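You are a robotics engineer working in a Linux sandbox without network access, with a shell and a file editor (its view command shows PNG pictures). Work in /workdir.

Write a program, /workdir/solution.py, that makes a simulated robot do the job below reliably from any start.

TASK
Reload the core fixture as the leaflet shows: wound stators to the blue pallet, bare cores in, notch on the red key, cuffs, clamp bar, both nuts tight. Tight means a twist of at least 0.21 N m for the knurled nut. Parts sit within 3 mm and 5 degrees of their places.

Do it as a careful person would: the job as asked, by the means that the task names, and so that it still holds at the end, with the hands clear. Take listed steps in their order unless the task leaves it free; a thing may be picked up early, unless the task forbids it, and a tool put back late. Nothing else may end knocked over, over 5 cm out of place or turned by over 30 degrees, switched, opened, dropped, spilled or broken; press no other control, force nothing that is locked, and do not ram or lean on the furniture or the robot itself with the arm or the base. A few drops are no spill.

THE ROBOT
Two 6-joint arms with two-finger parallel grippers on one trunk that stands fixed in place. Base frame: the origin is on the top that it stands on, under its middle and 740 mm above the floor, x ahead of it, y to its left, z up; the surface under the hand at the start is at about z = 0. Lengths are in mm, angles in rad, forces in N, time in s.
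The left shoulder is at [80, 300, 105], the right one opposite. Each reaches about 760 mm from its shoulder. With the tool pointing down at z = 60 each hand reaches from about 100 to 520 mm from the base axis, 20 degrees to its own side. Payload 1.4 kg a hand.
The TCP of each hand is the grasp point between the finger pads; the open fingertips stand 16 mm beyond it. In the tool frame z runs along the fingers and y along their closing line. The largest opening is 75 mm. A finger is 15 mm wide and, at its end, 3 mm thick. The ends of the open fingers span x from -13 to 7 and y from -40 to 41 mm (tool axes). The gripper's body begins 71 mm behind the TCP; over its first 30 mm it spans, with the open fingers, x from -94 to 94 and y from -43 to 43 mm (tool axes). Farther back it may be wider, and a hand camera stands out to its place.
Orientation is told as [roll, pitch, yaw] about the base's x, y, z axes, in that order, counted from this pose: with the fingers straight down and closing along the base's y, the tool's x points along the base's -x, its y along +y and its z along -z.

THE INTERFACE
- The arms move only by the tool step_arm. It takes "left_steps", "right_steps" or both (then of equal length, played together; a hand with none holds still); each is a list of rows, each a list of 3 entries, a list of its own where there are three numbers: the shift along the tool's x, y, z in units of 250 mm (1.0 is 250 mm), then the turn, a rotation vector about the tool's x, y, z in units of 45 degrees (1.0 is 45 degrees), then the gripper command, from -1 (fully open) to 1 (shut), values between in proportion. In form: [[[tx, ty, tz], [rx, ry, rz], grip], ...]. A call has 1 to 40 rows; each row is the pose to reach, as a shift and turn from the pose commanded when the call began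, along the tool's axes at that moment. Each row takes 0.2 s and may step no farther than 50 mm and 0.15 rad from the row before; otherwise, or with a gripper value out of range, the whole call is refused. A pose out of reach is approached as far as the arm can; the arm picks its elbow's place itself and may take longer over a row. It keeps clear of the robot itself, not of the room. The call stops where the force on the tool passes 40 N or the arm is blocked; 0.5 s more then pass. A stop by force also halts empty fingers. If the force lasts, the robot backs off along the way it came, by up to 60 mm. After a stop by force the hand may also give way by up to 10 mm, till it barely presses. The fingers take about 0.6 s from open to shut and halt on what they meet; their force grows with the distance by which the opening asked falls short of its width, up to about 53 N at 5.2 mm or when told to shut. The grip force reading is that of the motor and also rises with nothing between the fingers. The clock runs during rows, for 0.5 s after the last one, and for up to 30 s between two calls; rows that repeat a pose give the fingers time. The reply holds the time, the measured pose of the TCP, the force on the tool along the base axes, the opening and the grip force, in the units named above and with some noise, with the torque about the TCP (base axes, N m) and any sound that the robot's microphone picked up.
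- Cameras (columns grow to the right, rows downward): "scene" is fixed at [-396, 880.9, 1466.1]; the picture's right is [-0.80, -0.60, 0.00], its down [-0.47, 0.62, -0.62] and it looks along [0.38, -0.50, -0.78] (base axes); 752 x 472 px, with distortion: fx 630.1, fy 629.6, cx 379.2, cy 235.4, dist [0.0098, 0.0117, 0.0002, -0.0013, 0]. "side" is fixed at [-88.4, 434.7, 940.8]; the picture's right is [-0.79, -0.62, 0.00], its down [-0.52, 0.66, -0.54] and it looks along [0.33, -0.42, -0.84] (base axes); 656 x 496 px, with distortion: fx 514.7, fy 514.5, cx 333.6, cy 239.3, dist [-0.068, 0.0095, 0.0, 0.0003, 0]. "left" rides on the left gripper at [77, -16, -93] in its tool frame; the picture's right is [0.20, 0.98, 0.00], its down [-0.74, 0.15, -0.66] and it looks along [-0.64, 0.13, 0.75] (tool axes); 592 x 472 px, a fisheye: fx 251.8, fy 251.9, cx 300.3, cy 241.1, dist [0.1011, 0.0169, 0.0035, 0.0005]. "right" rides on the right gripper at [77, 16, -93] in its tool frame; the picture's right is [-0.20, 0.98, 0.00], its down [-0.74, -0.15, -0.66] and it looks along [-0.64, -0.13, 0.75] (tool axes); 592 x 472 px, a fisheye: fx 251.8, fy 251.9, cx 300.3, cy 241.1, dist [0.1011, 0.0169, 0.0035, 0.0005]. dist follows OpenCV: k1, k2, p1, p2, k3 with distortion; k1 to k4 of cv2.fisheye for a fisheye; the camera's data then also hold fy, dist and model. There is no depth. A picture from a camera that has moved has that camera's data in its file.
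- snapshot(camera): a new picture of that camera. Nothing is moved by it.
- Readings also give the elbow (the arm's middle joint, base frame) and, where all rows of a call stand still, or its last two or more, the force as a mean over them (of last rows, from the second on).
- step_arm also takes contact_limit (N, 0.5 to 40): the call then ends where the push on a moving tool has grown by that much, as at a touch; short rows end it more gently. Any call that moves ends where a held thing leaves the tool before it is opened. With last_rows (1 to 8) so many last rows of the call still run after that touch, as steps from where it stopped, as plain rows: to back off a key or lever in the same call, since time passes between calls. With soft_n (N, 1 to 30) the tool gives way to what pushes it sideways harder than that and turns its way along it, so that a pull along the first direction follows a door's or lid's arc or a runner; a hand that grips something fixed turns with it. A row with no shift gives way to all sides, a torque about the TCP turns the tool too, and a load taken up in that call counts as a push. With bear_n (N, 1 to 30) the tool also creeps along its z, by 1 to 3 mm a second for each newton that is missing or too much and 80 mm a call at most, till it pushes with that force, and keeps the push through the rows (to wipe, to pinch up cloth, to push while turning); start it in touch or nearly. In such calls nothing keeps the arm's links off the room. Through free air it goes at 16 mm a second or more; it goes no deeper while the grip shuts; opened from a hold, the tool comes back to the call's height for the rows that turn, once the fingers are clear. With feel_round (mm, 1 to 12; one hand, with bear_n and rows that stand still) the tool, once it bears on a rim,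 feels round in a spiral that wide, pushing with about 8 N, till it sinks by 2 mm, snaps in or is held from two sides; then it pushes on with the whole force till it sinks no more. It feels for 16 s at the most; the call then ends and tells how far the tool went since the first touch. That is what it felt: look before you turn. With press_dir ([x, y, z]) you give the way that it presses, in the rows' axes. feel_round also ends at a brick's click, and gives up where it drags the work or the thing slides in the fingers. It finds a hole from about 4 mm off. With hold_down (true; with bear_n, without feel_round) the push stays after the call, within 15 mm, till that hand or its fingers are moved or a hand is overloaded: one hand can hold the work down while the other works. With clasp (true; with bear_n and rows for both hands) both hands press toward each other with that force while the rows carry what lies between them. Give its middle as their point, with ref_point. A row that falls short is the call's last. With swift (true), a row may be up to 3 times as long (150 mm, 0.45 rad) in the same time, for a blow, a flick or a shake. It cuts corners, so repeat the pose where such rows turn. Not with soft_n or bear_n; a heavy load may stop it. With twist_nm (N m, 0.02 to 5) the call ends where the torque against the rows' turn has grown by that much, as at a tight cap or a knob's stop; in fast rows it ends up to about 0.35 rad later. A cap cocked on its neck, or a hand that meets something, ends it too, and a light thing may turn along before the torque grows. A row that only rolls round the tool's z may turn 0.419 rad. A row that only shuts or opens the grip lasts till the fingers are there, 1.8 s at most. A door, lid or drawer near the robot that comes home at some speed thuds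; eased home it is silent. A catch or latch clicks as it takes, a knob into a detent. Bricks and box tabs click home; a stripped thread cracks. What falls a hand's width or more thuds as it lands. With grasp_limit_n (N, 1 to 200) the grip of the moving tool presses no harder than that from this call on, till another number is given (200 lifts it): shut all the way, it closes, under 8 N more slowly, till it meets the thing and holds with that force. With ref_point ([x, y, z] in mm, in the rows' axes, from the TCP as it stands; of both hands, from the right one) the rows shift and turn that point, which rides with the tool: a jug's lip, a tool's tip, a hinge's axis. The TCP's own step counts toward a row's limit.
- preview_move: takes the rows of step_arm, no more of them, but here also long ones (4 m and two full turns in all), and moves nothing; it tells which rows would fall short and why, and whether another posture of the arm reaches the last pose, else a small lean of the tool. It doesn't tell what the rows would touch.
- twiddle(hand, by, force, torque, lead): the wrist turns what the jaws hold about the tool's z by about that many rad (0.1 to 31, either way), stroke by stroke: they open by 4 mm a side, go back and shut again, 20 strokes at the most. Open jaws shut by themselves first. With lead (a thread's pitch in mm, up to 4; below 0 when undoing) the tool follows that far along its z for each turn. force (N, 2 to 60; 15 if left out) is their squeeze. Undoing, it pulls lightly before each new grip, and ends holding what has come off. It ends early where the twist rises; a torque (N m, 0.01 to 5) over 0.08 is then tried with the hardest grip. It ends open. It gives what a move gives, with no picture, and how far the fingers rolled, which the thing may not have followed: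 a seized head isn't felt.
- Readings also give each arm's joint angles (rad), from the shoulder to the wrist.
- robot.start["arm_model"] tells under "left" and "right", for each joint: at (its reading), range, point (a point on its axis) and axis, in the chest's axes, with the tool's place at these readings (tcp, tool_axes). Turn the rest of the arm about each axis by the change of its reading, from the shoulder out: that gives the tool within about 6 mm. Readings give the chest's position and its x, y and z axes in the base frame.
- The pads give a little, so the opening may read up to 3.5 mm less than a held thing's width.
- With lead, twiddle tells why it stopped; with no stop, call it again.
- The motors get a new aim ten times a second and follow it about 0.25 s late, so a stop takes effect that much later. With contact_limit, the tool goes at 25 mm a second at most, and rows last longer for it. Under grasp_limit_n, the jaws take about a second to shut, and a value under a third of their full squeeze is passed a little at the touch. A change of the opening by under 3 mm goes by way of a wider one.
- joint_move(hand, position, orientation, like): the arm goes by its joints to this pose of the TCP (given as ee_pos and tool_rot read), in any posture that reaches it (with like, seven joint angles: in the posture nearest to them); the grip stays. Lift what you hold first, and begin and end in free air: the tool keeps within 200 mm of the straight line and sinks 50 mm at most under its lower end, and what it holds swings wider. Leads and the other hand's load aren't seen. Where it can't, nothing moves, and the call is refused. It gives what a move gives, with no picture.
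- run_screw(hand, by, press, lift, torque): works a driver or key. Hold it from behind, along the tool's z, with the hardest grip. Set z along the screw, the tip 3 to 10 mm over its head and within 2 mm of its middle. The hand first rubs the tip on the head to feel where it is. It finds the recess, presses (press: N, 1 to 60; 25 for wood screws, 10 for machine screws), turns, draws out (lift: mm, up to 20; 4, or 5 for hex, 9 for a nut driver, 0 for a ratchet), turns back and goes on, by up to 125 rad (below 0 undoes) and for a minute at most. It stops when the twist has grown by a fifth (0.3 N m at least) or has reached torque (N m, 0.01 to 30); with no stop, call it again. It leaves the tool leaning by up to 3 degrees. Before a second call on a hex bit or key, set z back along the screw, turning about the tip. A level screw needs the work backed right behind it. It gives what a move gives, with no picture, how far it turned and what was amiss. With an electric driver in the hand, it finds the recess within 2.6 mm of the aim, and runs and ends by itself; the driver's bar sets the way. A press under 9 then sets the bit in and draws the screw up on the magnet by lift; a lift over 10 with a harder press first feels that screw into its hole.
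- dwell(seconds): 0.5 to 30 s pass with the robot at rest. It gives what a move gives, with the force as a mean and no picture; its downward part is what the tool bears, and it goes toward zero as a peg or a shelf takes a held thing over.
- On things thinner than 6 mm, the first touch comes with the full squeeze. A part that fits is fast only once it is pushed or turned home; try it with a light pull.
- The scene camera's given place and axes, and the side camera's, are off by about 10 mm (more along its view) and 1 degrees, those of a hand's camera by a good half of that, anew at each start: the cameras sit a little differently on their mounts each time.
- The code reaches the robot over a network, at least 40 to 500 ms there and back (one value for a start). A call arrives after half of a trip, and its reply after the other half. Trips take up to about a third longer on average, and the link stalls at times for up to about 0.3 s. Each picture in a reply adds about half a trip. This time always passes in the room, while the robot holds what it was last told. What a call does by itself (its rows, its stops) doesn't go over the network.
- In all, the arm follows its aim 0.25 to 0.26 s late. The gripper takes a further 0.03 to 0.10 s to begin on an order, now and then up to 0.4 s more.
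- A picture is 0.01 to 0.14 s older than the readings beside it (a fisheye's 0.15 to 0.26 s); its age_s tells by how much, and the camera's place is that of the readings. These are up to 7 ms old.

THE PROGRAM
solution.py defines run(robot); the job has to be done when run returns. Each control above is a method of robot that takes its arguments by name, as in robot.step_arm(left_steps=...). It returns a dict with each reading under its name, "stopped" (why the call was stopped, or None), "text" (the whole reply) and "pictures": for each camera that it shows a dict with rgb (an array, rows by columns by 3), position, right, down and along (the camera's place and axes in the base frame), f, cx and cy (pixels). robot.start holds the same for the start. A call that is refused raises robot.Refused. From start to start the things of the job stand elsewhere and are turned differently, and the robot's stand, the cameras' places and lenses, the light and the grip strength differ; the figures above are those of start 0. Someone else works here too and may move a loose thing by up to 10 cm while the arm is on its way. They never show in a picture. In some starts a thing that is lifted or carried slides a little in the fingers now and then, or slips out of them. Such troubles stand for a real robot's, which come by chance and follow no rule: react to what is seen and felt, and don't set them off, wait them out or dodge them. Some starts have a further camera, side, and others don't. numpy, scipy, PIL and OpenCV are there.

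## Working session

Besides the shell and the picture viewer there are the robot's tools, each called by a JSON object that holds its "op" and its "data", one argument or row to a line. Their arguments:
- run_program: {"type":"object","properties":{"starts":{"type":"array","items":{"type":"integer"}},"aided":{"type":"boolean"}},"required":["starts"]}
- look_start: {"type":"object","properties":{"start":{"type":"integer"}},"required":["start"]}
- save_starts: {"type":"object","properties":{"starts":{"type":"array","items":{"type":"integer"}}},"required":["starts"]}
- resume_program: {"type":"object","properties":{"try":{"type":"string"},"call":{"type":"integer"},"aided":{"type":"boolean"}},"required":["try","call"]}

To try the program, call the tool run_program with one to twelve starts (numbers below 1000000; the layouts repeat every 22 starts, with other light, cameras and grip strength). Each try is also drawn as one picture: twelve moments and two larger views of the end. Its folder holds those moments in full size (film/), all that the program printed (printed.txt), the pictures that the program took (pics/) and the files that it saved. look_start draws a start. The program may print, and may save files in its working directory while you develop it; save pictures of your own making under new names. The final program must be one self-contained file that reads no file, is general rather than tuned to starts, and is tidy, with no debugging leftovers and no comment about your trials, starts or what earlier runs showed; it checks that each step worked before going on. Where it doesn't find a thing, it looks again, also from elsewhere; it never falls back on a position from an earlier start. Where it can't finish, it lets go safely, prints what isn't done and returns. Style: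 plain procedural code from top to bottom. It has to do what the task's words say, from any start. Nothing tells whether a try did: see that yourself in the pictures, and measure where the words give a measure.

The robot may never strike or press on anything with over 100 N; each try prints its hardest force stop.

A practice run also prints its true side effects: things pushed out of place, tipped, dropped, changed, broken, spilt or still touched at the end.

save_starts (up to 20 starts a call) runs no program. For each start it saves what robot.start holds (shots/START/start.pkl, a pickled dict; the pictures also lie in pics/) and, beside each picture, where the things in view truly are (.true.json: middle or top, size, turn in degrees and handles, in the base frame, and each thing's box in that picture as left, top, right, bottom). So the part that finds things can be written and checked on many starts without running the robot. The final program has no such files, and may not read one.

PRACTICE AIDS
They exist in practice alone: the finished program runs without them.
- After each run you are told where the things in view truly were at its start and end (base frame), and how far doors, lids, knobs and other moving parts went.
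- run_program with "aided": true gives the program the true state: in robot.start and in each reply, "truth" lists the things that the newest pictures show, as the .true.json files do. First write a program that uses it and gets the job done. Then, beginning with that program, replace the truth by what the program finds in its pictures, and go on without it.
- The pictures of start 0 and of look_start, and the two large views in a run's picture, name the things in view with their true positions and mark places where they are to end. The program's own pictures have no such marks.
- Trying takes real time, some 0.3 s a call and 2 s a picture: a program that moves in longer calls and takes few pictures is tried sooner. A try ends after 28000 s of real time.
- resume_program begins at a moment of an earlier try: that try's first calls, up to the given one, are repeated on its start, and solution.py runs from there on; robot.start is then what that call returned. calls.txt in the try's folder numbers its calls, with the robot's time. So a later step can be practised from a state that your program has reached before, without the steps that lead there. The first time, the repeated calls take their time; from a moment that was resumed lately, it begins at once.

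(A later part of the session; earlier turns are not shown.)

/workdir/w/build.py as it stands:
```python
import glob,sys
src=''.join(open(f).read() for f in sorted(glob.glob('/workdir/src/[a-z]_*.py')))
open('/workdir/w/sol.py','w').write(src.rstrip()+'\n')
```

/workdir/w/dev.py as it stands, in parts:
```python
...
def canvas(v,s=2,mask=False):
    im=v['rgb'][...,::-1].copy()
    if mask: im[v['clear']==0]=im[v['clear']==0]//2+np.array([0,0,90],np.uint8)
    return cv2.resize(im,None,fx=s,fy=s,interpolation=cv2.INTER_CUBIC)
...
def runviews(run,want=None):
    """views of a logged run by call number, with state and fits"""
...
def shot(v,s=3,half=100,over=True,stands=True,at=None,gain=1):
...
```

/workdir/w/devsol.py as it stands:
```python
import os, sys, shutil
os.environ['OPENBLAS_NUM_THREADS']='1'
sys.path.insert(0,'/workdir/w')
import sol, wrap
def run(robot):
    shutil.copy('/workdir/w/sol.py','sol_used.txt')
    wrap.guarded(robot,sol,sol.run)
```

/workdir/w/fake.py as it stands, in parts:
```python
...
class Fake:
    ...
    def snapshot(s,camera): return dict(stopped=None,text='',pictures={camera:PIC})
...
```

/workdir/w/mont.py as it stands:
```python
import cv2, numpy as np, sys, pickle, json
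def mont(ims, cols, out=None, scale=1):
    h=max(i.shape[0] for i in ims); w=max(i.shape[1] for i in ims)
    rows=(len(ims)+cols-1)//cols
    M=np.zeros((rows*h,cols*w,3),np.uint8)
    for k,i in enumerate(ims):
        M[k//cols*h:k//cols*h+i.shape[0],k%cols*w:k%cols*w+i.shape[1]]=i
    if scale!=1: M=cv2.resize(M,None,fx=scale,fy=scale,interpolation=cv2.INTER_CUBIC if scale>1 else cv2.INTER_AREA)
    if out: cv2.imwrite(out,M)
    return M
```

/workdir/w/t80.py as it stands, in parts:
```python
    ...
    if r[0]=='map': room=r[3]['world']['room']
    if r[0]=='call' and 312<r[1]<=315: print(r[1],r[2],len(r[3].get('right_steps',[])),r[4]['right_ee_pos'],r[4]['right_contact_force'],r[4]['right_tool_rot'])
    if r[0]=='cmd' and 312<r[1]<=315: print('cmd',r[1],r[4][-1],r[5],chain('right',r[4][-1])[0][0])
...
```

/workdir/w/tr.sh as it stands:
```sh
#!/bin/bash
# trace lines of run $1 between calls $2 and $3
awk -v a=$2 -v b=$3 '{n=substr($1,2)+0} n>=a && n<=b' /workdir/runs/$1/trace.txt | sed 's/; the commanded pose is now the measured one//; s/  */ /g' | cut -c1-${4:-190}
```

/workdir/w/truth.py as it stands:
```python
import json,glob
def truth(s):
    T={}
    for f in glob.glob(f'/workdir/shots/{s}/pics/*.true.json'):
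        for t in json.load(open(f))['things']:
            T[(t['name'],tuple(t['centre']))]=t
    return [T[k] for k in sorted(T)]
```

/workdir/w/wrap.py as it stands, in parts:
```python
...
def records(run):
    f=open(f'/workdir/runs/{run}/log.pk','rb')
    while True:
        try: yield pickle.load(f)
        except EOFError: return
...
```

```bash
cd /workdir/w; ./tr.sh 026_start339 130 275 175
```

```text
[130] find True s0.62 d [0.4 0.3 0.1] r [0. 0. 0.2] t0 loc[184. 116. 1.] T[180 300 17] y143 t0
[130] plan core [190.7 298.9 14.2] t0 y-129 left c7 seat ('core', 3) th0.2 
[137] shut at [-2. 2.1 -0.1]
[138] width 55.5
[140] STOPPED step_arm stopped in row 8 (left hand): the held thing left the tool
[140] step_arm stopped in row 8 (left hand): the held thing left the tool
[140] BRING FAILED
[142] SEARCH_NEAR
[145] discover core ...
[145] discover core [181.8 312.6 13.9] t0 y-86 s0.49 T[169 312 22] y3 t167
[147] examine 1 [179.6 310.8 21.7] t13 y-88 s0.55 T[169 312 22] y3 t167
[149] examine 2 [179.7 311. 22.3] t13 y-88 s0.55 T[169 312 22] y3 t167
[151] examine 3 [179.7 310.9 22.4] t13 y-88 s0.55 T[169 312 22] y3 t167
[151] INSPECTED core True
[151] plan core [179.7 310.9 22.4] t13 y-88 left c5 seat ('core', 3) th0.3 
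[153] find True s0.62 d [ 0.6 -0.1 -0.1] r [ 0.4 0.4 -0.5] t13 loc[217. 140. 1.] T[169 312 22] y3 t167
[153] plan core [180.3 310.8 22.3] t13 y-88 left c-0 seat ('core', 3) th0.3 
[157] shut at [-0.2 0.5 -0.9]
[158] width 55.1
[161] hold s0.57 d [-2.4 0.2 3.2] r [ 0.1 -0. -1.4] loc[194. 147. 1.] now [-0.1 0.6 25.5] r[0 0 1]
[164] wobble True [ 0.3 -0.2 -0.2] r[0 0 0] F [-1.5 0.3 -0.4] w55.1
[167] SEATED core s0.64 [-0. -0. -0.2] [-0.5 -0. -0.7] loc[255. 210. 1.] T[195 196 43] y90 t180
[167] plan core [ 25.3 130.6 13. ] t0 y-165 right c12 seat ('core', 0) th0.1 
[171] find True s0.62 d [ 0.5 -1.4 -1.6] r [ 0. 0. -0.4] t0 loc[17. 12. 1.] T[ 21 127 13] y107 t0
[171] plan core [ 25.9 129.2 11.4] t0 y-165 right c8 seat ('core', 0) th0.2 
[173] find True s0.63 d [-1.9 0.2 0.2] r [0. 0. 0.4] t0 loc[50. 25. 0.] T[ 21 127 13] y107 t0
[173] plan core [ 24. 129.4 11.5] t0 y-165 right c5 seat ('core', 0) th0.2 
[177] PICK FAILED
[182] examine 1 [ 25.6 131.1 10.7] t0 y-164 s0.72 T[ 21 127 13] y107 t0
[184] examine 2 [ 26.1 130.8 11.7] t1 y-163 s0.61 T[ 21 127 13] y107 t0
[187] examine 3 [ 25.8 130.7 12.3] t1 y-165 s0.56 T[ 21 127 13] y107 t0
[187] INSPECTED core True
[187] plan core [ 25.8 130.7 12.3] t1 y-165 right c20 seat ('core', 0) th0.0 
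[189] find True s0.58 d [-1.3 -1.2 -0.4] r [-0.9 0.7 0.1] t0 loc[9. 5. 0.] T[ 21 127 13] y107 t0
[189] plan core [ 24.5 129.5 11.9] t0 y-165 right c15 seat ('core', 0) th0.2 
[191] find True s0.57 d [0.6 0.8 0.1] r [ 0. 0. -0.8] t0 loc[13. 9. 0.] T[ 21 127 13] y107 t0
[191] plan core [ 25. 130.4 12. ] t0 y-165 right c16 seat ('core', 0) th0.0 
[193] find True s0.55 d [-1.3 -1.1 0.4] r [-0. -0. 0.8] t0 loc[11. 7. 0.] T[ 21 127 13] y107 t0
[193] plan core [ 23.7 129.3 12.4] t0 y-165 right c13 seat ('core', 0) th0.2 
[195] find True s0.56 d [ 2.4 0.7 -0.1] r [ 0. 0. -0.1] t0 loc[0. 0. 0.] T[ 21 127 13] y107 t0
[195] plan core [ 26.1 130. 12.3] t0 y-165 right c16 seat ('core', 0) th0.0 
[197] find True s0.56 d [-2.1 -0.8 -0. ] r [-0. -0. -0.1] t0 loc[11. 8. 0.] T[ 21 127 13] y107 t0
[197] plan core [ 23.9 129.1 12.3] t0 y-165 right c13 seat ('core', 0) th0.2 
[199] find True s0.57 d [1.3 1.7 0.1] r [ 0. 0. -0.1] t0 loc[12. 8. 0.] T[ 21 127 13] y107 t0
[199] MAKE_ROOM
[204] examine 1 [ 25.6 130.9 10.7] t0 y-165 s0.74 T[ 21 127 13] y107 t0
[206] examine 2 [ 26.1 130.9 12.1] t0 y-164 s0.57 T[ 21 127 13] y107 t0
[209] examine 3 [ 26. 130.5 12. ] t1 y-164 s0.55 T[ 21 127 13] y107 t0
[209] INSPECTED core True
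[209] plan core [ 26. 130.5 12. ] t1 y-164 right c20 seat ('core', 0) th0.2 
[211] find True s0.66 d [-1.2 -1.8 -0.1] r [ 0.1 1. -0.6] t0 loc[84. 47. 1.] T[ 21 127 13] y107 t0
[211] plan core [ 24.8 128.7 11.8] t0 y-164 right c12 seat ('core', 0) th0.2 
[213] shut at [-0.1 0.5 -0.5]
[214] width 55.5
[217] hold s0.53 d [ 4.3 -0.5 3.6] r [-0.1 1.9 3.5] loc[278. 187. 2.] now [ 0.9 -3.1 26.1] r[-1 -2 -3]
[220] wobble True [ 8. -3.6 20.5] r[ 0 -4 0] F [-3.2 -5. 9.1] w55.3
[224] hold s0.52 d [ 3.2 -0.4 4.7] r [-0.3 -0.1 2.1] loc[288. 193. 2.] now [-0.8 0.5 29. ] r[1 2 2]
[227] wobble True [ 8.4 -5.2 17.8] r[ 0 -3 -1] F [-1.6 -5.1 6.8] w55.3
[231] hold s0.55 d [ 3. -0.6 4.9] r [-0.2 -0.3 2.3] loc[282. 194. 0.] now [ 0.6 -1.1 30.9] r[0 0 0]
[234] wobble True [9.6 5.3 7.3] r[ 1 -3 0] F [0.3 5. 3.9] w55.3
[238] hold s0.56 d [ 2.8 -0.4 5.2] r [-0.4 -1. 1.8] loc[283. 189. 3.] now [-0.8 -1.4 30.7] r[0 1 0]
[241] wobble True [ 7.7 -2.2 19.5] r[ 0 -4 0] F [-3.7 -4.2 10. ] w55.3
[242] SET_DOWN
[242] SPARE_GOAL
[245] hold s0.41 d [ 2.8 -0.3 5.2] r [-0.6 -1.1 1.5] loc[29. 19. 0.] now [ 114.1 -341.7 -2.2] r[ 0 1 -40]
[249] find True s0.59 d [-0.6 -2.2 -0.4] r [ 0. -0. -0.4] t0 loc[37. 24. 0.] T[ 321 -397 13] y-131 t0
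[252] examine 1 [ 309.5 -402.6 14. ] t5 y-42 s0.62 T[ 321 -397 13] y-131 t0
[254] examine 2 [ 308.8 -402.4 12.2] t1 y-43 s0.60 T[ 321 -397 13] y-131 t0
[256] examine 3 [ 308.7 -402.4 12.4] t3 y-43 s0.53 T[ 321 -397 13] y-131 t0
[256] INSPECTED core True
[256] plan core [ 308.7 -402.4 12.4] t3 y-43 right c1 seat ('core', 0) th0.0 
[258] find True s0.59 d [ 2. -0.1 0. ] r [ 2.4 -1.1 0.9] t0 loc[296. 172. 3.] T[ 321 -397 13] y-131 t0
[258] plan core [ 310.7 -402.5 12.5] t0 y-42 right c-4 seat ('core', 0) th0.0 
[260] shut at [-0.3 -1.3 -1.2]
[261] width 55.4
[264] hold s0.43 d [ 0.3 -0.4 1.2] r [0.1 1.2 1.2] loc[259. 166. 0.] now [-2.1 -1.2 27.6] r[-1 0 -1]
[267] wobble True [-0.2 -0.3 -0.3] r[0 0 0] F [-1.9 -3.6 -2.2] w55.3
[270] SEATED core s0.62 [ 0.1 0.3 -1.1] [1. 0.3 1.7] loc[362. 262. 0.] T[195 -56 43] y-89 t0
[270] plan cuff [109.6 82.9 7.6] t0 y-102 right c4 seat ('cuff', 1) th0.1 
[272] find True s0.66 d [ 0.8 -0.7 1.2] r [ 0. -0. -0.] t0 loc[154. 107. 1.] T[107 82 9] y-117 t0
[272] plan cuff [110.4 82.2 8.8] t0 y-102 right c-1 seat ('cuff', 1) th0.0 
[274] find True s0.67 d [ 0.1 -0. 0.4] r [0. 0. 0.] t0 loc[153. 104. 1.] T[107 82 9] y-117 t0
[274] plan cuff [110.5 82.1 9.2] t0 y-102 right c-1 seat ('cuff', 1) th0.0 
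```

```bash
cd /workdir/w; ./tr.sh 026_start311 236 282 200; echo; ./tr.sh 026_start330 140 156 200;  ./tr.sh 026_start330 366 392 200; echo; ./tr.sh 026_start335 266 290 200; echo; ./tr.sh 026_start345 174 200 200
```

```text
[236] hold s0.72 d [-1.8 0.2 0.6] r [-0.1 -1.4 0. ] loc[154. 110. 0.] now [ 1.9 -1.4 31.3] r[-1 0 0]
[239] wobble True [-0.2 0.2 -0.1] r[0 0 0] F [-3.7 3.1 -0.1] w50.6
[242] SEATED cuff s0.81 [-0.4 0.7 0.4] [-1.1 -0.4 -0. ] loc[280. 187. 0.] T[245 46 58] y-171 t0
[242] plan cuff [ 173. -264.5 9.1] t0 y89 right c10 seat ('cuff', 0) th0.0 
[245] find True s0.83 d [ 0.4 0.4 -0.7] r [-2. -4. -0.1] t5 loc[213. 143. 0.] T[ 177 -266 9] y-145 t3
[245] plan cuff [ 173.4 -264.2 8.4] t5 y89 right c6 seat ('cuff', 0) th0.0 
[247] find True s0.81 d [0.2 0.1 0.1] r [-0.1 0.2 -0. ] t4 loc[211. 138. 1.] T[ 177 -266 9] y-145 t3
[247] plan cuff [ 173.6 -264.1 8.5] t4 y89 right c6 seat ('cuff', 0) th0.0 
[250] shut at [-1. 0.3 -0.1]
[251] width 50.4
[254] hold s0.88 d [-0.7 -0.1 0.1] r [-0.3 0.1 -0. ] loc[198. 157. 0.] now [-2.9 -0.8 27.4] r[0 0 0]
[257] wobble True [0.5 0.2 0.1] r[0 0 0] F [-2. -0.6 3.3] w50.4
[260] SEATED cuff s0.85 [0. 0.6 0.2] [-1. -0.3 -0. ] loc[277. 214. 0.] T[ 245 -205 58] y157 t0
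[260] plan bar [443. -63.7 0.2] t0 y5 right c1 seat ('bar', 0) th0.2 
[262] find True s0.92 d [-0.6 0.3 0.5] r [ 0. -0.1 0. ] t0 loc[0. 0. 0.] T[448 -68 16] y-86 t0
[262] plan bar [442.4 -63.4 0.7] t0 y5 right c-4 seat ('bar', 0) th0.2 
[266] shut at [-1.9 2. -2.3]
[267] width 21.4
[270] hold s0.85 d [-2. -0. -2.2] r [0.1 0.1 0.3] loc[317. 187. 1.] now [-0.8 -1.6 39.5] r[ 0 1 -1]
[273] wobble True [-0.6 -0.1 -0.2] r[0 0 0] F [-1. 0.3 4.6] w21.4
[276] SEATED bar s0.89 [-0.2 0.4 0.2] [ 0.1 -0.1 0.3] loc[298. 169. 0.] T[245 -79 82] y-90 t0
[276] plan nut [ 357.5 -166.2 9. ] t0 y16 right c5 seat ('nut', 0) th0.0 
[278] find True s0.71 d [0.5 0. 0.3] r [-0. 0. -0.] t0 loc[143. 92. 0.] T[ 362 -170 9] y176 t0
[278] plan nut [ 358. -166.2 9.3] t0 y16 right c-0 seat ('nut', 0) th0.0 
[280] shut at [ 0.6 -0.8 -0.3]
[281] width 26.3

[140] width 55.3
[143] hold s0.59 d [2.1 0.6 0.2] r [0.6 1.1 0.8] loc[320. 259. 2.] now [-6.3 -1.2 26.3] r[-1 1 -1]
[146] wobble True [-1.5 -1.9 3.3] r[-1 0 0] F [-3.6 6.1 -2.1] w55.3
[150] hold s0.57 d [0.7 0.6 3.1] r [ 0.9 3.1 -0.2] loc[323. 264. 3.] now [ 0.5 1.8 29.3] r[-2 1 1]
[150] wobble False [ 0.5 1.8 29.3] r[-2 1 1] F [-4.2 6.1 -4. ] w55.3
[154] hold s0.59 d [0.5 0.6 3.5] r [ 1. 3.1 -0.3] loc[330. 267. 4.] now [ 3.9 -0.4 29. ] r[-1 -1 0]
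[367] find True s0.70 d [-0.3 0.5 -0.8] r [0. 0. 0.] t0 loc[200. 122. 0.] T[ 189 -289 9] y167 t3
[367] plan nut [ 182.3 -289.5 9.5] t0 y-118 right c25 seat ('nut', 1) th0.0 
[369] find True s0.71 d [ 0.3 -0. -0.3] r [-0. 0. -0.] t0 loc[182. 118. 0.] T[ 189 -289 9] y167 t3
[369] plan nut [ 182.7 -289.6 9.2] t0 y-118 right c25 seat ('nut', 1) th0.0 
[371] shut at [-1. 0.2 -0.6]
[372] width 31.6
[375] find True s0.76 d [-0.7 -0.2 0. ] r [0. 0. 0.] t0 loc[185. 115. 0.] T[ 189 -289 9] y167 t3
[375] PICK FAILED
[378] examine 1 [ 183.8 -290.5 8.9] t13 y-118 s0.83 T[ 189 -289 9] y167 t3
[380] examine 2 [ 182. -290. 9.1] t0 y-118 s0.74 T[ 189 -289 9] y167 t3
[385] examine 3 [ 182.1 -290. 9.3] t2 y-118 s0.69 T[ 189 -289 9] y167 t3
[385] INSPECTED nut True
[385] plan nut [ 182.1 -290. 9.3] t2 y-118 right c33 seat None th0.2 [ 420. -500. 9.] t0 y150
[389] find True s0.71 d [1. 0.2 0. ] r [-0.6 1.7 0. ] t0 loc[201. 123. 0.] T[ 189 -289 9] y167 t3
[389] plan nut [ 183.1 -289.8 9.3] t0 y-118 right c25 seat None th0.3 [ 420. -500. 9.] t0 y150
[391] find True s0.72 d [-0.8 -0.4 -0.1] r [0. 0. 0.] t0 loc[196. 105. 5.] T[ 189 -289 9] y167 t3
[391] plan nut [ 182.3 -290.2 9.3] t0 y-118 right c26 seat None th0.3 [ 420. -500. 9.] t0 y150

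[268] find False s0.00 d [0. 0. 0.] r [0. 0. 0.] t0 loc[30. 11. 0.] T[ 604 -292 9] y-99 t0
[268] SEARCH_NEAR
[268] discover nut ...
[268] discover nut [ 592.7 -309.7 9.5] t0 y9 s0.44 T[ 604 -292 9] y-99 t0
[270] examine 1 [ 590.9 -311.3 8.2] t5 y9 s0.76 T[ 604 -292 9] y-99 t0
[272] examine 2 [ 591.1 -310.7 11.5] t5 y8 s0.70 T[ 604 -292 9] y-99 t0
[274] examine 3 [ 591.2 -309.8 10. ] t0 y8 s0.69 T[ 604 -292 9] y-99 t0
[274] INSPECTED nut True
[274] PICK FAILED
[274] plan nut [ 358.7 -297.1 9.4] t0 y11 right c7 seat ('nut', 0) th0.0 
[276] find True s0.73 d [-1.2 0.2 0.1] r [ 0. -0. -0.] t0 loc[54. 25. 0.] T[ 371 -286 9] y-71 t3
[276] plan nut [ 357.5 -296.9 9.6] t0 y11 right c2 seat ('nut', 0) th0.0 
[278] shut at [-0.8 0.8 -1. ]
[279] width 26.5
[282] hold s0.54 d [-1.3 -0.3 -0.5] r [ 0. 0.7 -0. ] loc[233. 135. 2.] now [-2.2 1.2 29.4] r[ 0 0 82]
[285] wobble True [-1.5 0.1 6.3] r[ 0 0 82] F [-1. -0.1 2.4] w26.5
[286] turn True h3.0 by4.2 [-1.1 -0.2 5.4] Tz0.03 w26.5 T[245 -64 89] y-140 t0
[287] turn True h14.0 by0.0 [-1.3 -0.5 6.4] Tz0.06 w26.5 T[245 -64 89] y-141 t0
[288] turn True h6.0 by0.0 [-0.6 -0.3 6. ] Tz-0.05 w26.5 T[245 -64 89] y-141 t0
[288] start_nut True

[177] find False s0.12 d [0. 0. 0.] r [0. 0. 0.] t0 loc[0. 0. 0.] T[242 360 17] y-86 t0
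[177] SEARCH_NEAR
[177] discover core ...
[177] discover core [243.5 359.3 13.6] t0 y3 s0.69 T[242 360 17] y-86 t0
[179] examine 1 [244.7 359.1 13.6] t4 y2 s0.85 T[242 360 17] y-86 t0
[181] examine 2 [243.6 359. 15.8] t2 y2 s0.72 T[242 360 17] y-86 t0
[183] examine 3 [243.7 359. 14.7] t2 y3 s0.65 T[242 360 17] y-86 t0
[183] INSPECTED core True
[183] PICK FAILED
[183] plan core [243.7 359. 14.7] t2 y3 left c2 seat ('core', 3) th0.0 
[185] find True s0.60 d [ 0.6 1.1 -0.8] r [ 1.5 -1.7 -0. ] t0 loc[60. 41. 1.] T[242 360 17] y-86 t0
[185] plan core [244.3 360.1 13.9] t0 y3 left c-3 seat ('core', 3) th0.0 
[188] shut at [ 0. 0. -0.4]
[189] width 55.2
[192] hold s0.59 d [-0. 0.8 -1.3] r [ 0.1 1.1 -0.7] loc[199. 154. 1.] now [-4.1 0.6 29.1] r[-1 1 0]
[195] wobble True [ 0.7 -0.2 -0.6] r[ 0 -1 1] F [-2.7 0.3 0.2] w55.2
[198] SEATED core s0.62 [-0.1 -0.1 -0.4] [-0.7 1. 0.1] loc[213. 178. 0.] T[245 196 43] y-90 t0
[198] plan core [335.8 516.1 11.9] t0 y79 left c6 seat ('core', 0) th0.0 
[200] find True s0.63 d [1.8 1.1 0.6] r [ 0. 0. -0.8] t0 loc[411. 252. 3.] T[331 519 13] y-10 t0
[200] plan core [337.6 517.2 12.5] t0 y78 left c1 seat ('core', 0) th0.0 
```

```bash
cd /workdir/w; cat > t90.py <<'E'
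from dev import *
V=runviews('026_start339',{130,149,151,153,161,167,217,224,231,264})
ims=[]
for n in (130,153,161,167): ims.append(shot(V[n],4,55,over=False,gain=1.3))
mont(ims,4,'a.png')
ims=[]
for n in (217,224,231,264):
    im=canvas(V[n],1); cv2.putText(im,str(n),(5,20),0,.7,(0,255,255),2); ims.append(im)
mont(ims,2,'b.png',1.4)
for r in records('026_start339'):
    if r[0]=='call' and 217<=r[1]<=221 and r[2]=='step_arm': print(r[1],r[4]['right_ee_pos'],r[4]['right_tool_rot'],r[4]['right_contact_force'],r[4]['right_wrist_torque'],r[4]['right_joint angles'])
    if r[0]=='cmd' and 217<=r[1]<=221: print('  aim',r[1],r[4][-1],r[5])
E
python t90.py
```

```text
218 [192.0, -43.6, 86.8] [-0.07, 0.239, 2.548] [-2.0, -0.1, 7.7] [0.35, 0.06, 0.09] [1.377, 0.129, 0.0, 1.902, 1.138, 1.817, -1.178]
  aim 218 [ 1.4  0.1  1.9  1.1  1.8 -1.2] [ 1.4  0.1  1.9  1.1  1.8 -1.2]
219 [187.9, -43.1, 84.8] [-0.106, 0.248, 2.463] [2.0, 1.4, 6.4] [0.29, 0.07, -0.04] [1.396, 0.14, 0.0, 1.904, 1.124, 1.84, -1.075]
220 [193.9, -44.1, 83.7] [-0.054, 0.199, 2.545] [-3.2, -5.0, 9.1] [0.56, -0.05, 0.09] [1.347, 0.129, 0.0, 1.901, 1.133, 1.775, -1.201]
  aim 220 [ 1.3  0.2  1.9  1.1  1.7 -1.2] [ 1.3  0.1  1.9  1.1  1.8 -1.2]
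221 [193.9, -46.0, 104.8] [-0.045, 0.199, 2.55] [0.3, -0.9, -4.5] [0.06, -0.01, -0.01] [1.346, 0.113, 0.0, 1.834, 1.223, 1.773, -1.208]
  aim 221 [ 1.3  0.1  1.8  1.2  1.8 -1.2] [ 1.3  0.1  1.8  1.2  1.8 -1.2]
```

View /workdir/w/a.png

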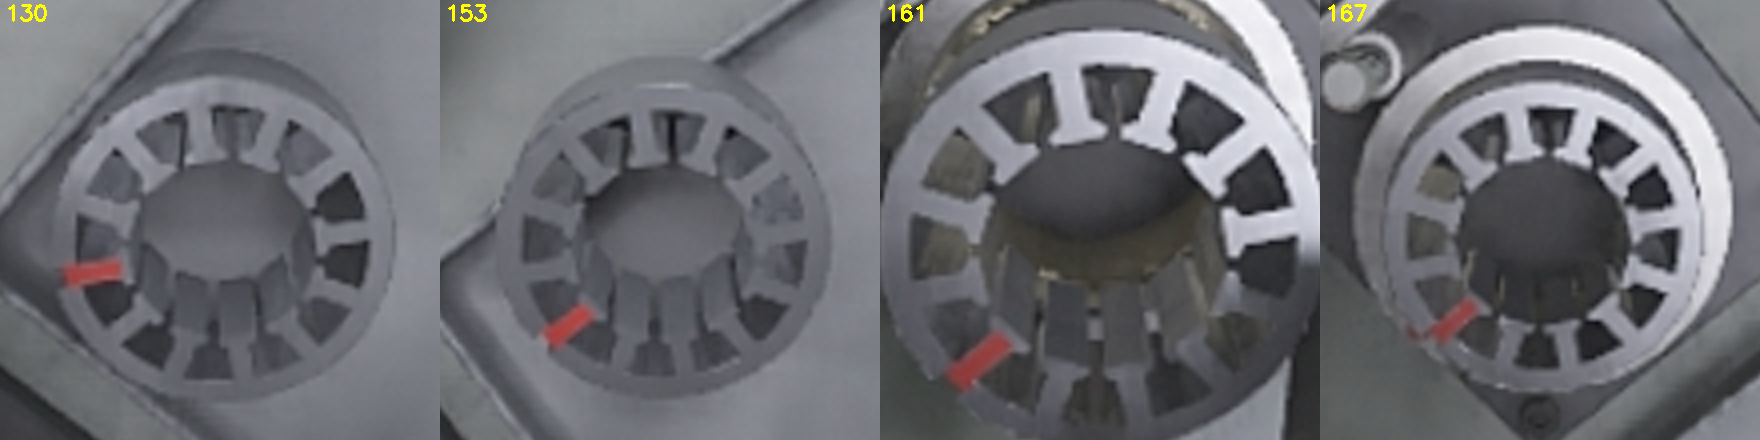

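View /workdir/w/b.png

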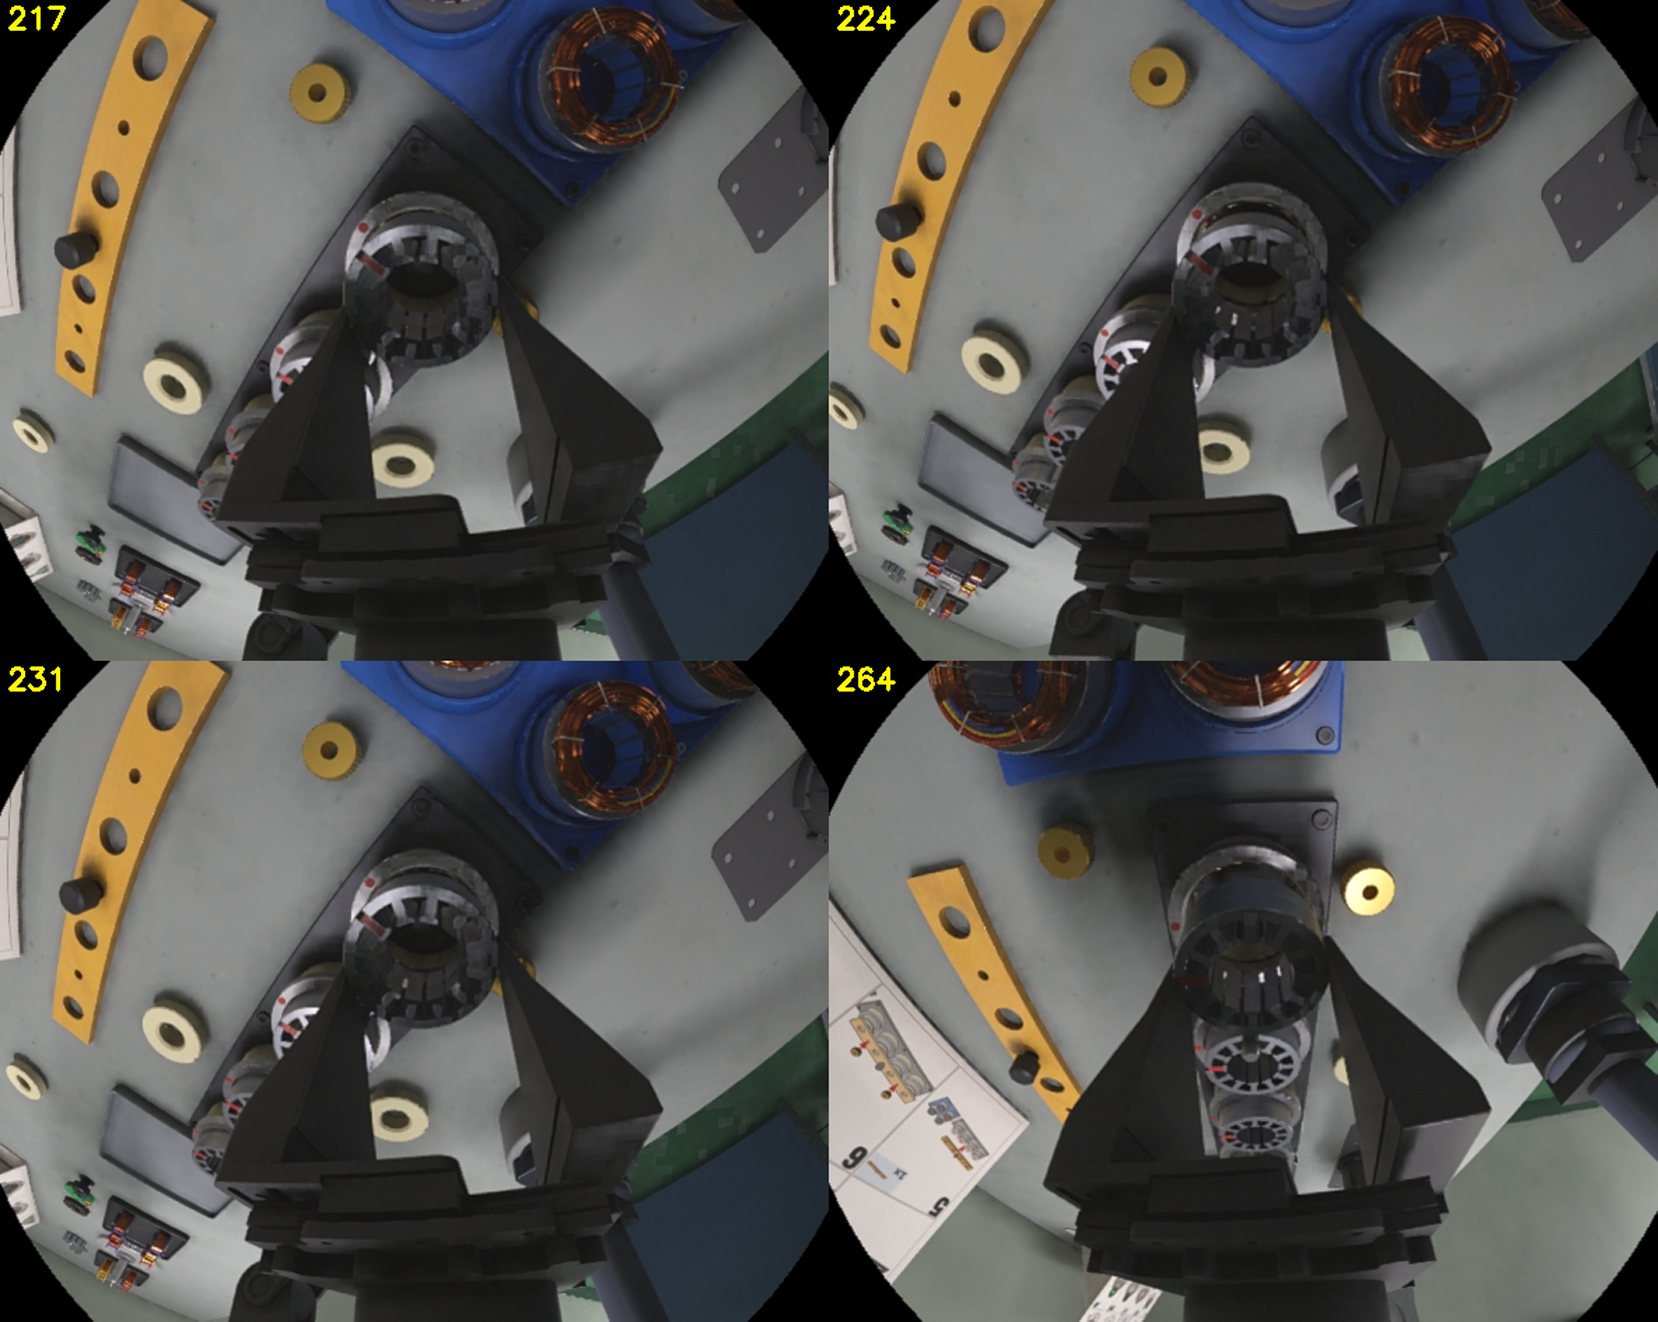

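```bash
cd /workdir; cat > solution.py <<'E'
def run(robot):
    print(robot.start.get("stopped"))
    print("\n".join(l for l in robot.start["text"].split("\n") if not l.startswith(("left", "chest"))))
    for camera in ("scene", "right"):
        robot.snapshot(camera=camera)
E
```

```text
(no output)
```

{"op": "resume_program", "data": {
  "try": "024_start311",
  "call": 257
}}

```text
start 311: the program ran to its end; ended at 681 s after 2 calls; force stops 0; side effects: none; picture: runs/027_start311/film.png
truly, at the start (base frame, mm): small wound stator middle [297.0, 266.0, 29.0], turned -144.0 degrees; small bare core middle [429.0, 185.0, 13.0], turned 101.0 degrees; nylon cuff middle [325.0, 55.0, 9.0], turned -85.0 degrees; small wound stator middle [412.0, -292.0, 31.0], turned 82.0 degrees; small bare core middle [405.0, 280.0, 13.0], turned -5.0 degrees; nylon cuff middle [320.0, -103.0, 9.0], turned -107.0 degrees; small wound stator middle [325.0, 50.0, 42.0], turned -57.0 degrees; small bare core middle [168.0, 1.0, 13.0], turned -139.0 degrees; nylon cuff middle [177.0, -266.0, 9.0], turned -145.0 degrees; small wound stator middle [438.0, -417.0, 25.0], turned 167.0 degrees; small bare core middle [51.0, 118.0, 13.0], turned 55.0 degrees; nylon cuff middle [454.0, -309.0, 13.0], turned 37.0 degrees; clamp bar middle [448.0, -68.0, 16.0], turned -86.0 degrees; knurled nut middle [352.0, -24.0, 9.0], turned 128.0 degrees; knurled nut middle [362.0, -170.0, 9.0], turned 176.0 degrees; grey core tray middle [289.0, 210.0, 7.0], turned -90.0 degrees
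truly, at the end (base frame, mm): small wound stator middle [241.0, -316.0, 35.0], turned 112.0 degrees; small bare core middle [245.0, -122.0, 43.0], turned -90.0 degrees; nylon cuff middle [244.0, 46.0, 58.0], turned -172.0 degrees; small wound stator middle [319.0, -316.0, 35.0], turned 134.0 degrees; small bare core middle [245.0, 46.0, 43.0], turned -90.0 degrees; nylon cuff middle [245.0, -122.0, 58.0], turned -15.0 degrees; small wound stator middle [241.0, -394.0, 35.0], turned -174.0 degrees; small bare core middle [245.0, -38.0, 43.0], turned -90.0 degrees; nylon cuff middle [245.0, -38.0, 58.0], turned -16.0 degrees; small bare core middle [245.0, -206.0, 43.0], turned -90.0 degrees; nylon cuff middle [245.0, -205.0, 58.0], turned -20.0 degrees; clamp bar middle [468.0, -4.0, 16.0], turned -86.0 degrees; knurled nut middle [352.0, -24.0, 9.0], turned 128.0 degrees; knurled nut middle [362.0, -170.0, 9.0], turned 176.0 degrees; fixture leaflet middle [630.0, -20.0, 133.0], turned -80.0 degrees; blue pole middle [239.0, 473.0, 25.0], turned 180.0 degrees
None
clock: 680.7
right_ee_pos: [468.4, -6.2, 84.9]
right_tool_rot: [-0.058, -0.279, 1.3]
right_contact_force: [6.3, 5.4, 3.8]
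right_wrist_torque: [-0.01, 0.04, 0.0]
right_gripper_width: 41.4
right_grasp_force: 0.1
right_joint angles: [0.634, 0.937, 0.0, 0.606, 1.342, 1.445, -0.642]
right_elbow: [246.2, -162.9, 262.1]
right joints allow a turn about the tool's z of: [2.793, -1.396]
```

```bash
cd /workdir; cp w/final_024.py solution.py
```

```text
(no output)
```

```bash
cd /workdir; for d in runs/024_* runs/026_* runs/023_*; do awk -v d=$d '$4=="joint_move" && $2-p>1.3 {print d,$1,$2-p} {p=$2}' $d/calls.txt; done; cat > solution.py <<'E'
def run(robot):
    print(robot.start.get("stopped"))
    print("\n".join(l for l in robot.start["text"].split("\n") if not l.startswith(("left", "chest"))))
    for camera in ("scene", "right"):
        robot.snapshot(camera=camera)
E
```

```text
runs/024_start311 258 1.9
runs/024_start312 109 2.4
runs/024_start312 128 2.7
runs/024_start324 307 2.7
runs/024_start325 156 2
runs/024_start327 111 6.2
runs/026_start330 376 2.3
runs/026_start336 333 1.7
runs/026_start339 178 2
runs/026_start339 200 2.7
runs/026_start339 243 1.5
runs/026_start339 250 2.9
runs/026_start339 357 1.5
runs/023_start289 51 5
runs/023_start295 154 4.1
runs/023_start295 168 2.9
runs/023_start295 200 2.1
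runs/023_start295 238 1.5
runs/023_start297 126 1.3
```

{"op": "resume_program", "data": {
  "try": "024_start311",
  "call": 258
}}

```text
start 311: the program ran to its end; ended at 683 s after 2 calls; force stops 0; side effects: none; picture: runs/028_start311/film.png
truly, at the start (base frame, mm): small wound stator middle [297.0, 266.0, 29.0], turned -144.0 degrees; small bare core middle [429.0, 185.0, 13.0], turned 101.0 degrees; nylon cuff middle [325.0, 55.0, 9.0], turned -85.0 degrees; small wound stator middle [412.0, -292.0, 31.0], turned 82.0 degrees; small bare core middle [405.0, 280.0, 13.0], turned -5.0 degrees; nylon cuff middle [320.0, -103.0, 9.0], turned -107.0 degrees; small wound stator middle [325.0, 50.0, 42.0], turned -57.0 degrees; small bare core middle [168.0, 1.0, 13.0], turned -139.0 degrees; nylon cuff middle [177.0, -266.0, 9.0], turned -145.0 degrees; small wound stator middle [438.0, -417.0, 25.0], turned 167.0 degrees; small bare core middle [51.0, 118.0, 13.0], turned 55.0 degrees; nylon cuff middle [454.0, -309.0, 13.0], turned 37.0 degrees; clamp bar middle [448.0, -68.0, 16.0], turned -86.0 degrees; knurled nut middle [352.0, -24.0, 9.0], turned 128.0 degrees; knurled nut middle [362.0, -170.0, 9.0], turned 176.0 degrees; grey core tray middle [289.0, 210.0, 7.0], turned -90.0 degrees
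truly, at the end (base frame, mm): small wound stator middle [241.0, -316.0, 35.0], turned 112.0 degrees; small bare core middle [245.0, -122.0, 43.0], turned -90.0 degrees; nylon cuff middle [244.0, 46.0, 58.0], turned -172.0 degrees; small wound stator middle [319.0, -316.0, 35.0], turned 134.0 degrees; small bare core middle [245.0, 46.0, 43.0], turned -90.0 degrees; nylon cuff middle [245.0, -122.0, 58.0], turned -15.0 degrees; small wound stator middle [241.0, -394.0, 35.0], turned -174.0 degrees; small bare core middle [245.0, -38.0, 43.0], turned -90.0 degrees; nylon cuff middle [245.0, -38.0, 58.0], turned -16.0 degrees; small bare core middle [245.0, -206.0, 43.0], turned -90.0 degrees; nylon cuff middle [245.0, -205.0, 58.0], turned -20.0 degrees; clamp bar middle [468.0, -4.0, 16.0], turned -86.0 degrees; knurled nut middle [352.0, -24.0, 9.0], turned 128.0 degrees; knurled nut middle [362.0, -170.0, 9.0], turned 176.0 degrees; fixture leaflet middle [630.0, -20.0, 133.0], turned -80.0 degrees; blue pole middle [239.0, 473.0, 25.0], turned 180.0 degrees
None
clock: 682.6
right_ee_pos: [470.0, -3.4, 95.2]
right_tool_rot: [-0.072, -0.295, 1.307]
right_contact_force: [-5.7, -3.7, 0.6]
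right_wrist_torque: [0.05, -0.01, 0.02]
right_gripper_width: 41.4
right_grasp_force: 0.1
right_joint angles: [0.637, 0.948, 0.0, 0.545, 1.372, 1.447, -0.642]
right_elbow: [247.2, -161.9, 260.1]
```

```bash
cd /workdir; cp w/final_024.py solution.py
```

```text
(no output)
```

```bash
cd /workdir; tail -6 runs/024_start311/calls.txt; for d in runs/024_*; do tail -2 $d/calls.txt | awk '{a[NR]=$2} END{printf "%.1f ", a[2]-a[1]}'; done; echo; ls runs/024_start311/film
```

```text
400 1173.3 s step_arm
401 1174.6 s step_arm
402 1176.3 s step_arm
403 1178.2 s step_arm
404 1178.4 s snapshot
405 1185.8 s step_arm
5.8 7.4 6.1 4.5 3.9 5.9 5.6 5.8 7.0 4.5 5.8 4.2 
00_0s.png
01_40s.png
02_69s.png
03_142s.png
04_203s.png
05_265s.png
06_380s.png
07_481s.png
08_671s.png
09_928s.png
10_1036s.png
11_1186s.png
```

View /workdir/runs/024_start311/film.png

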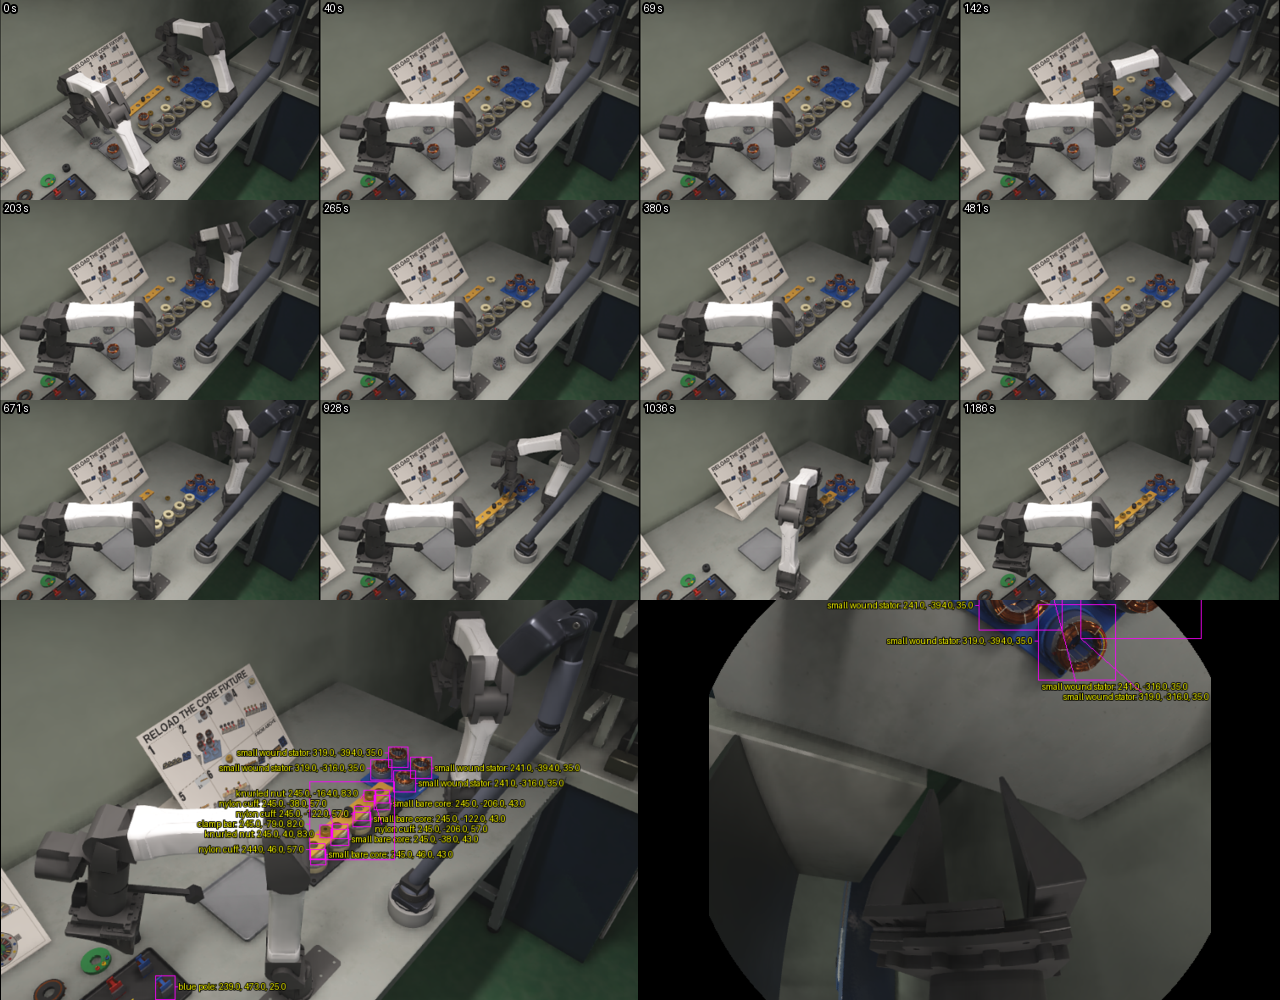

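```bash
cd /workdir; cp w/devsol.py solution.py; cmp w/sol.py w/final_024.py && echo same
```

```text
same
```

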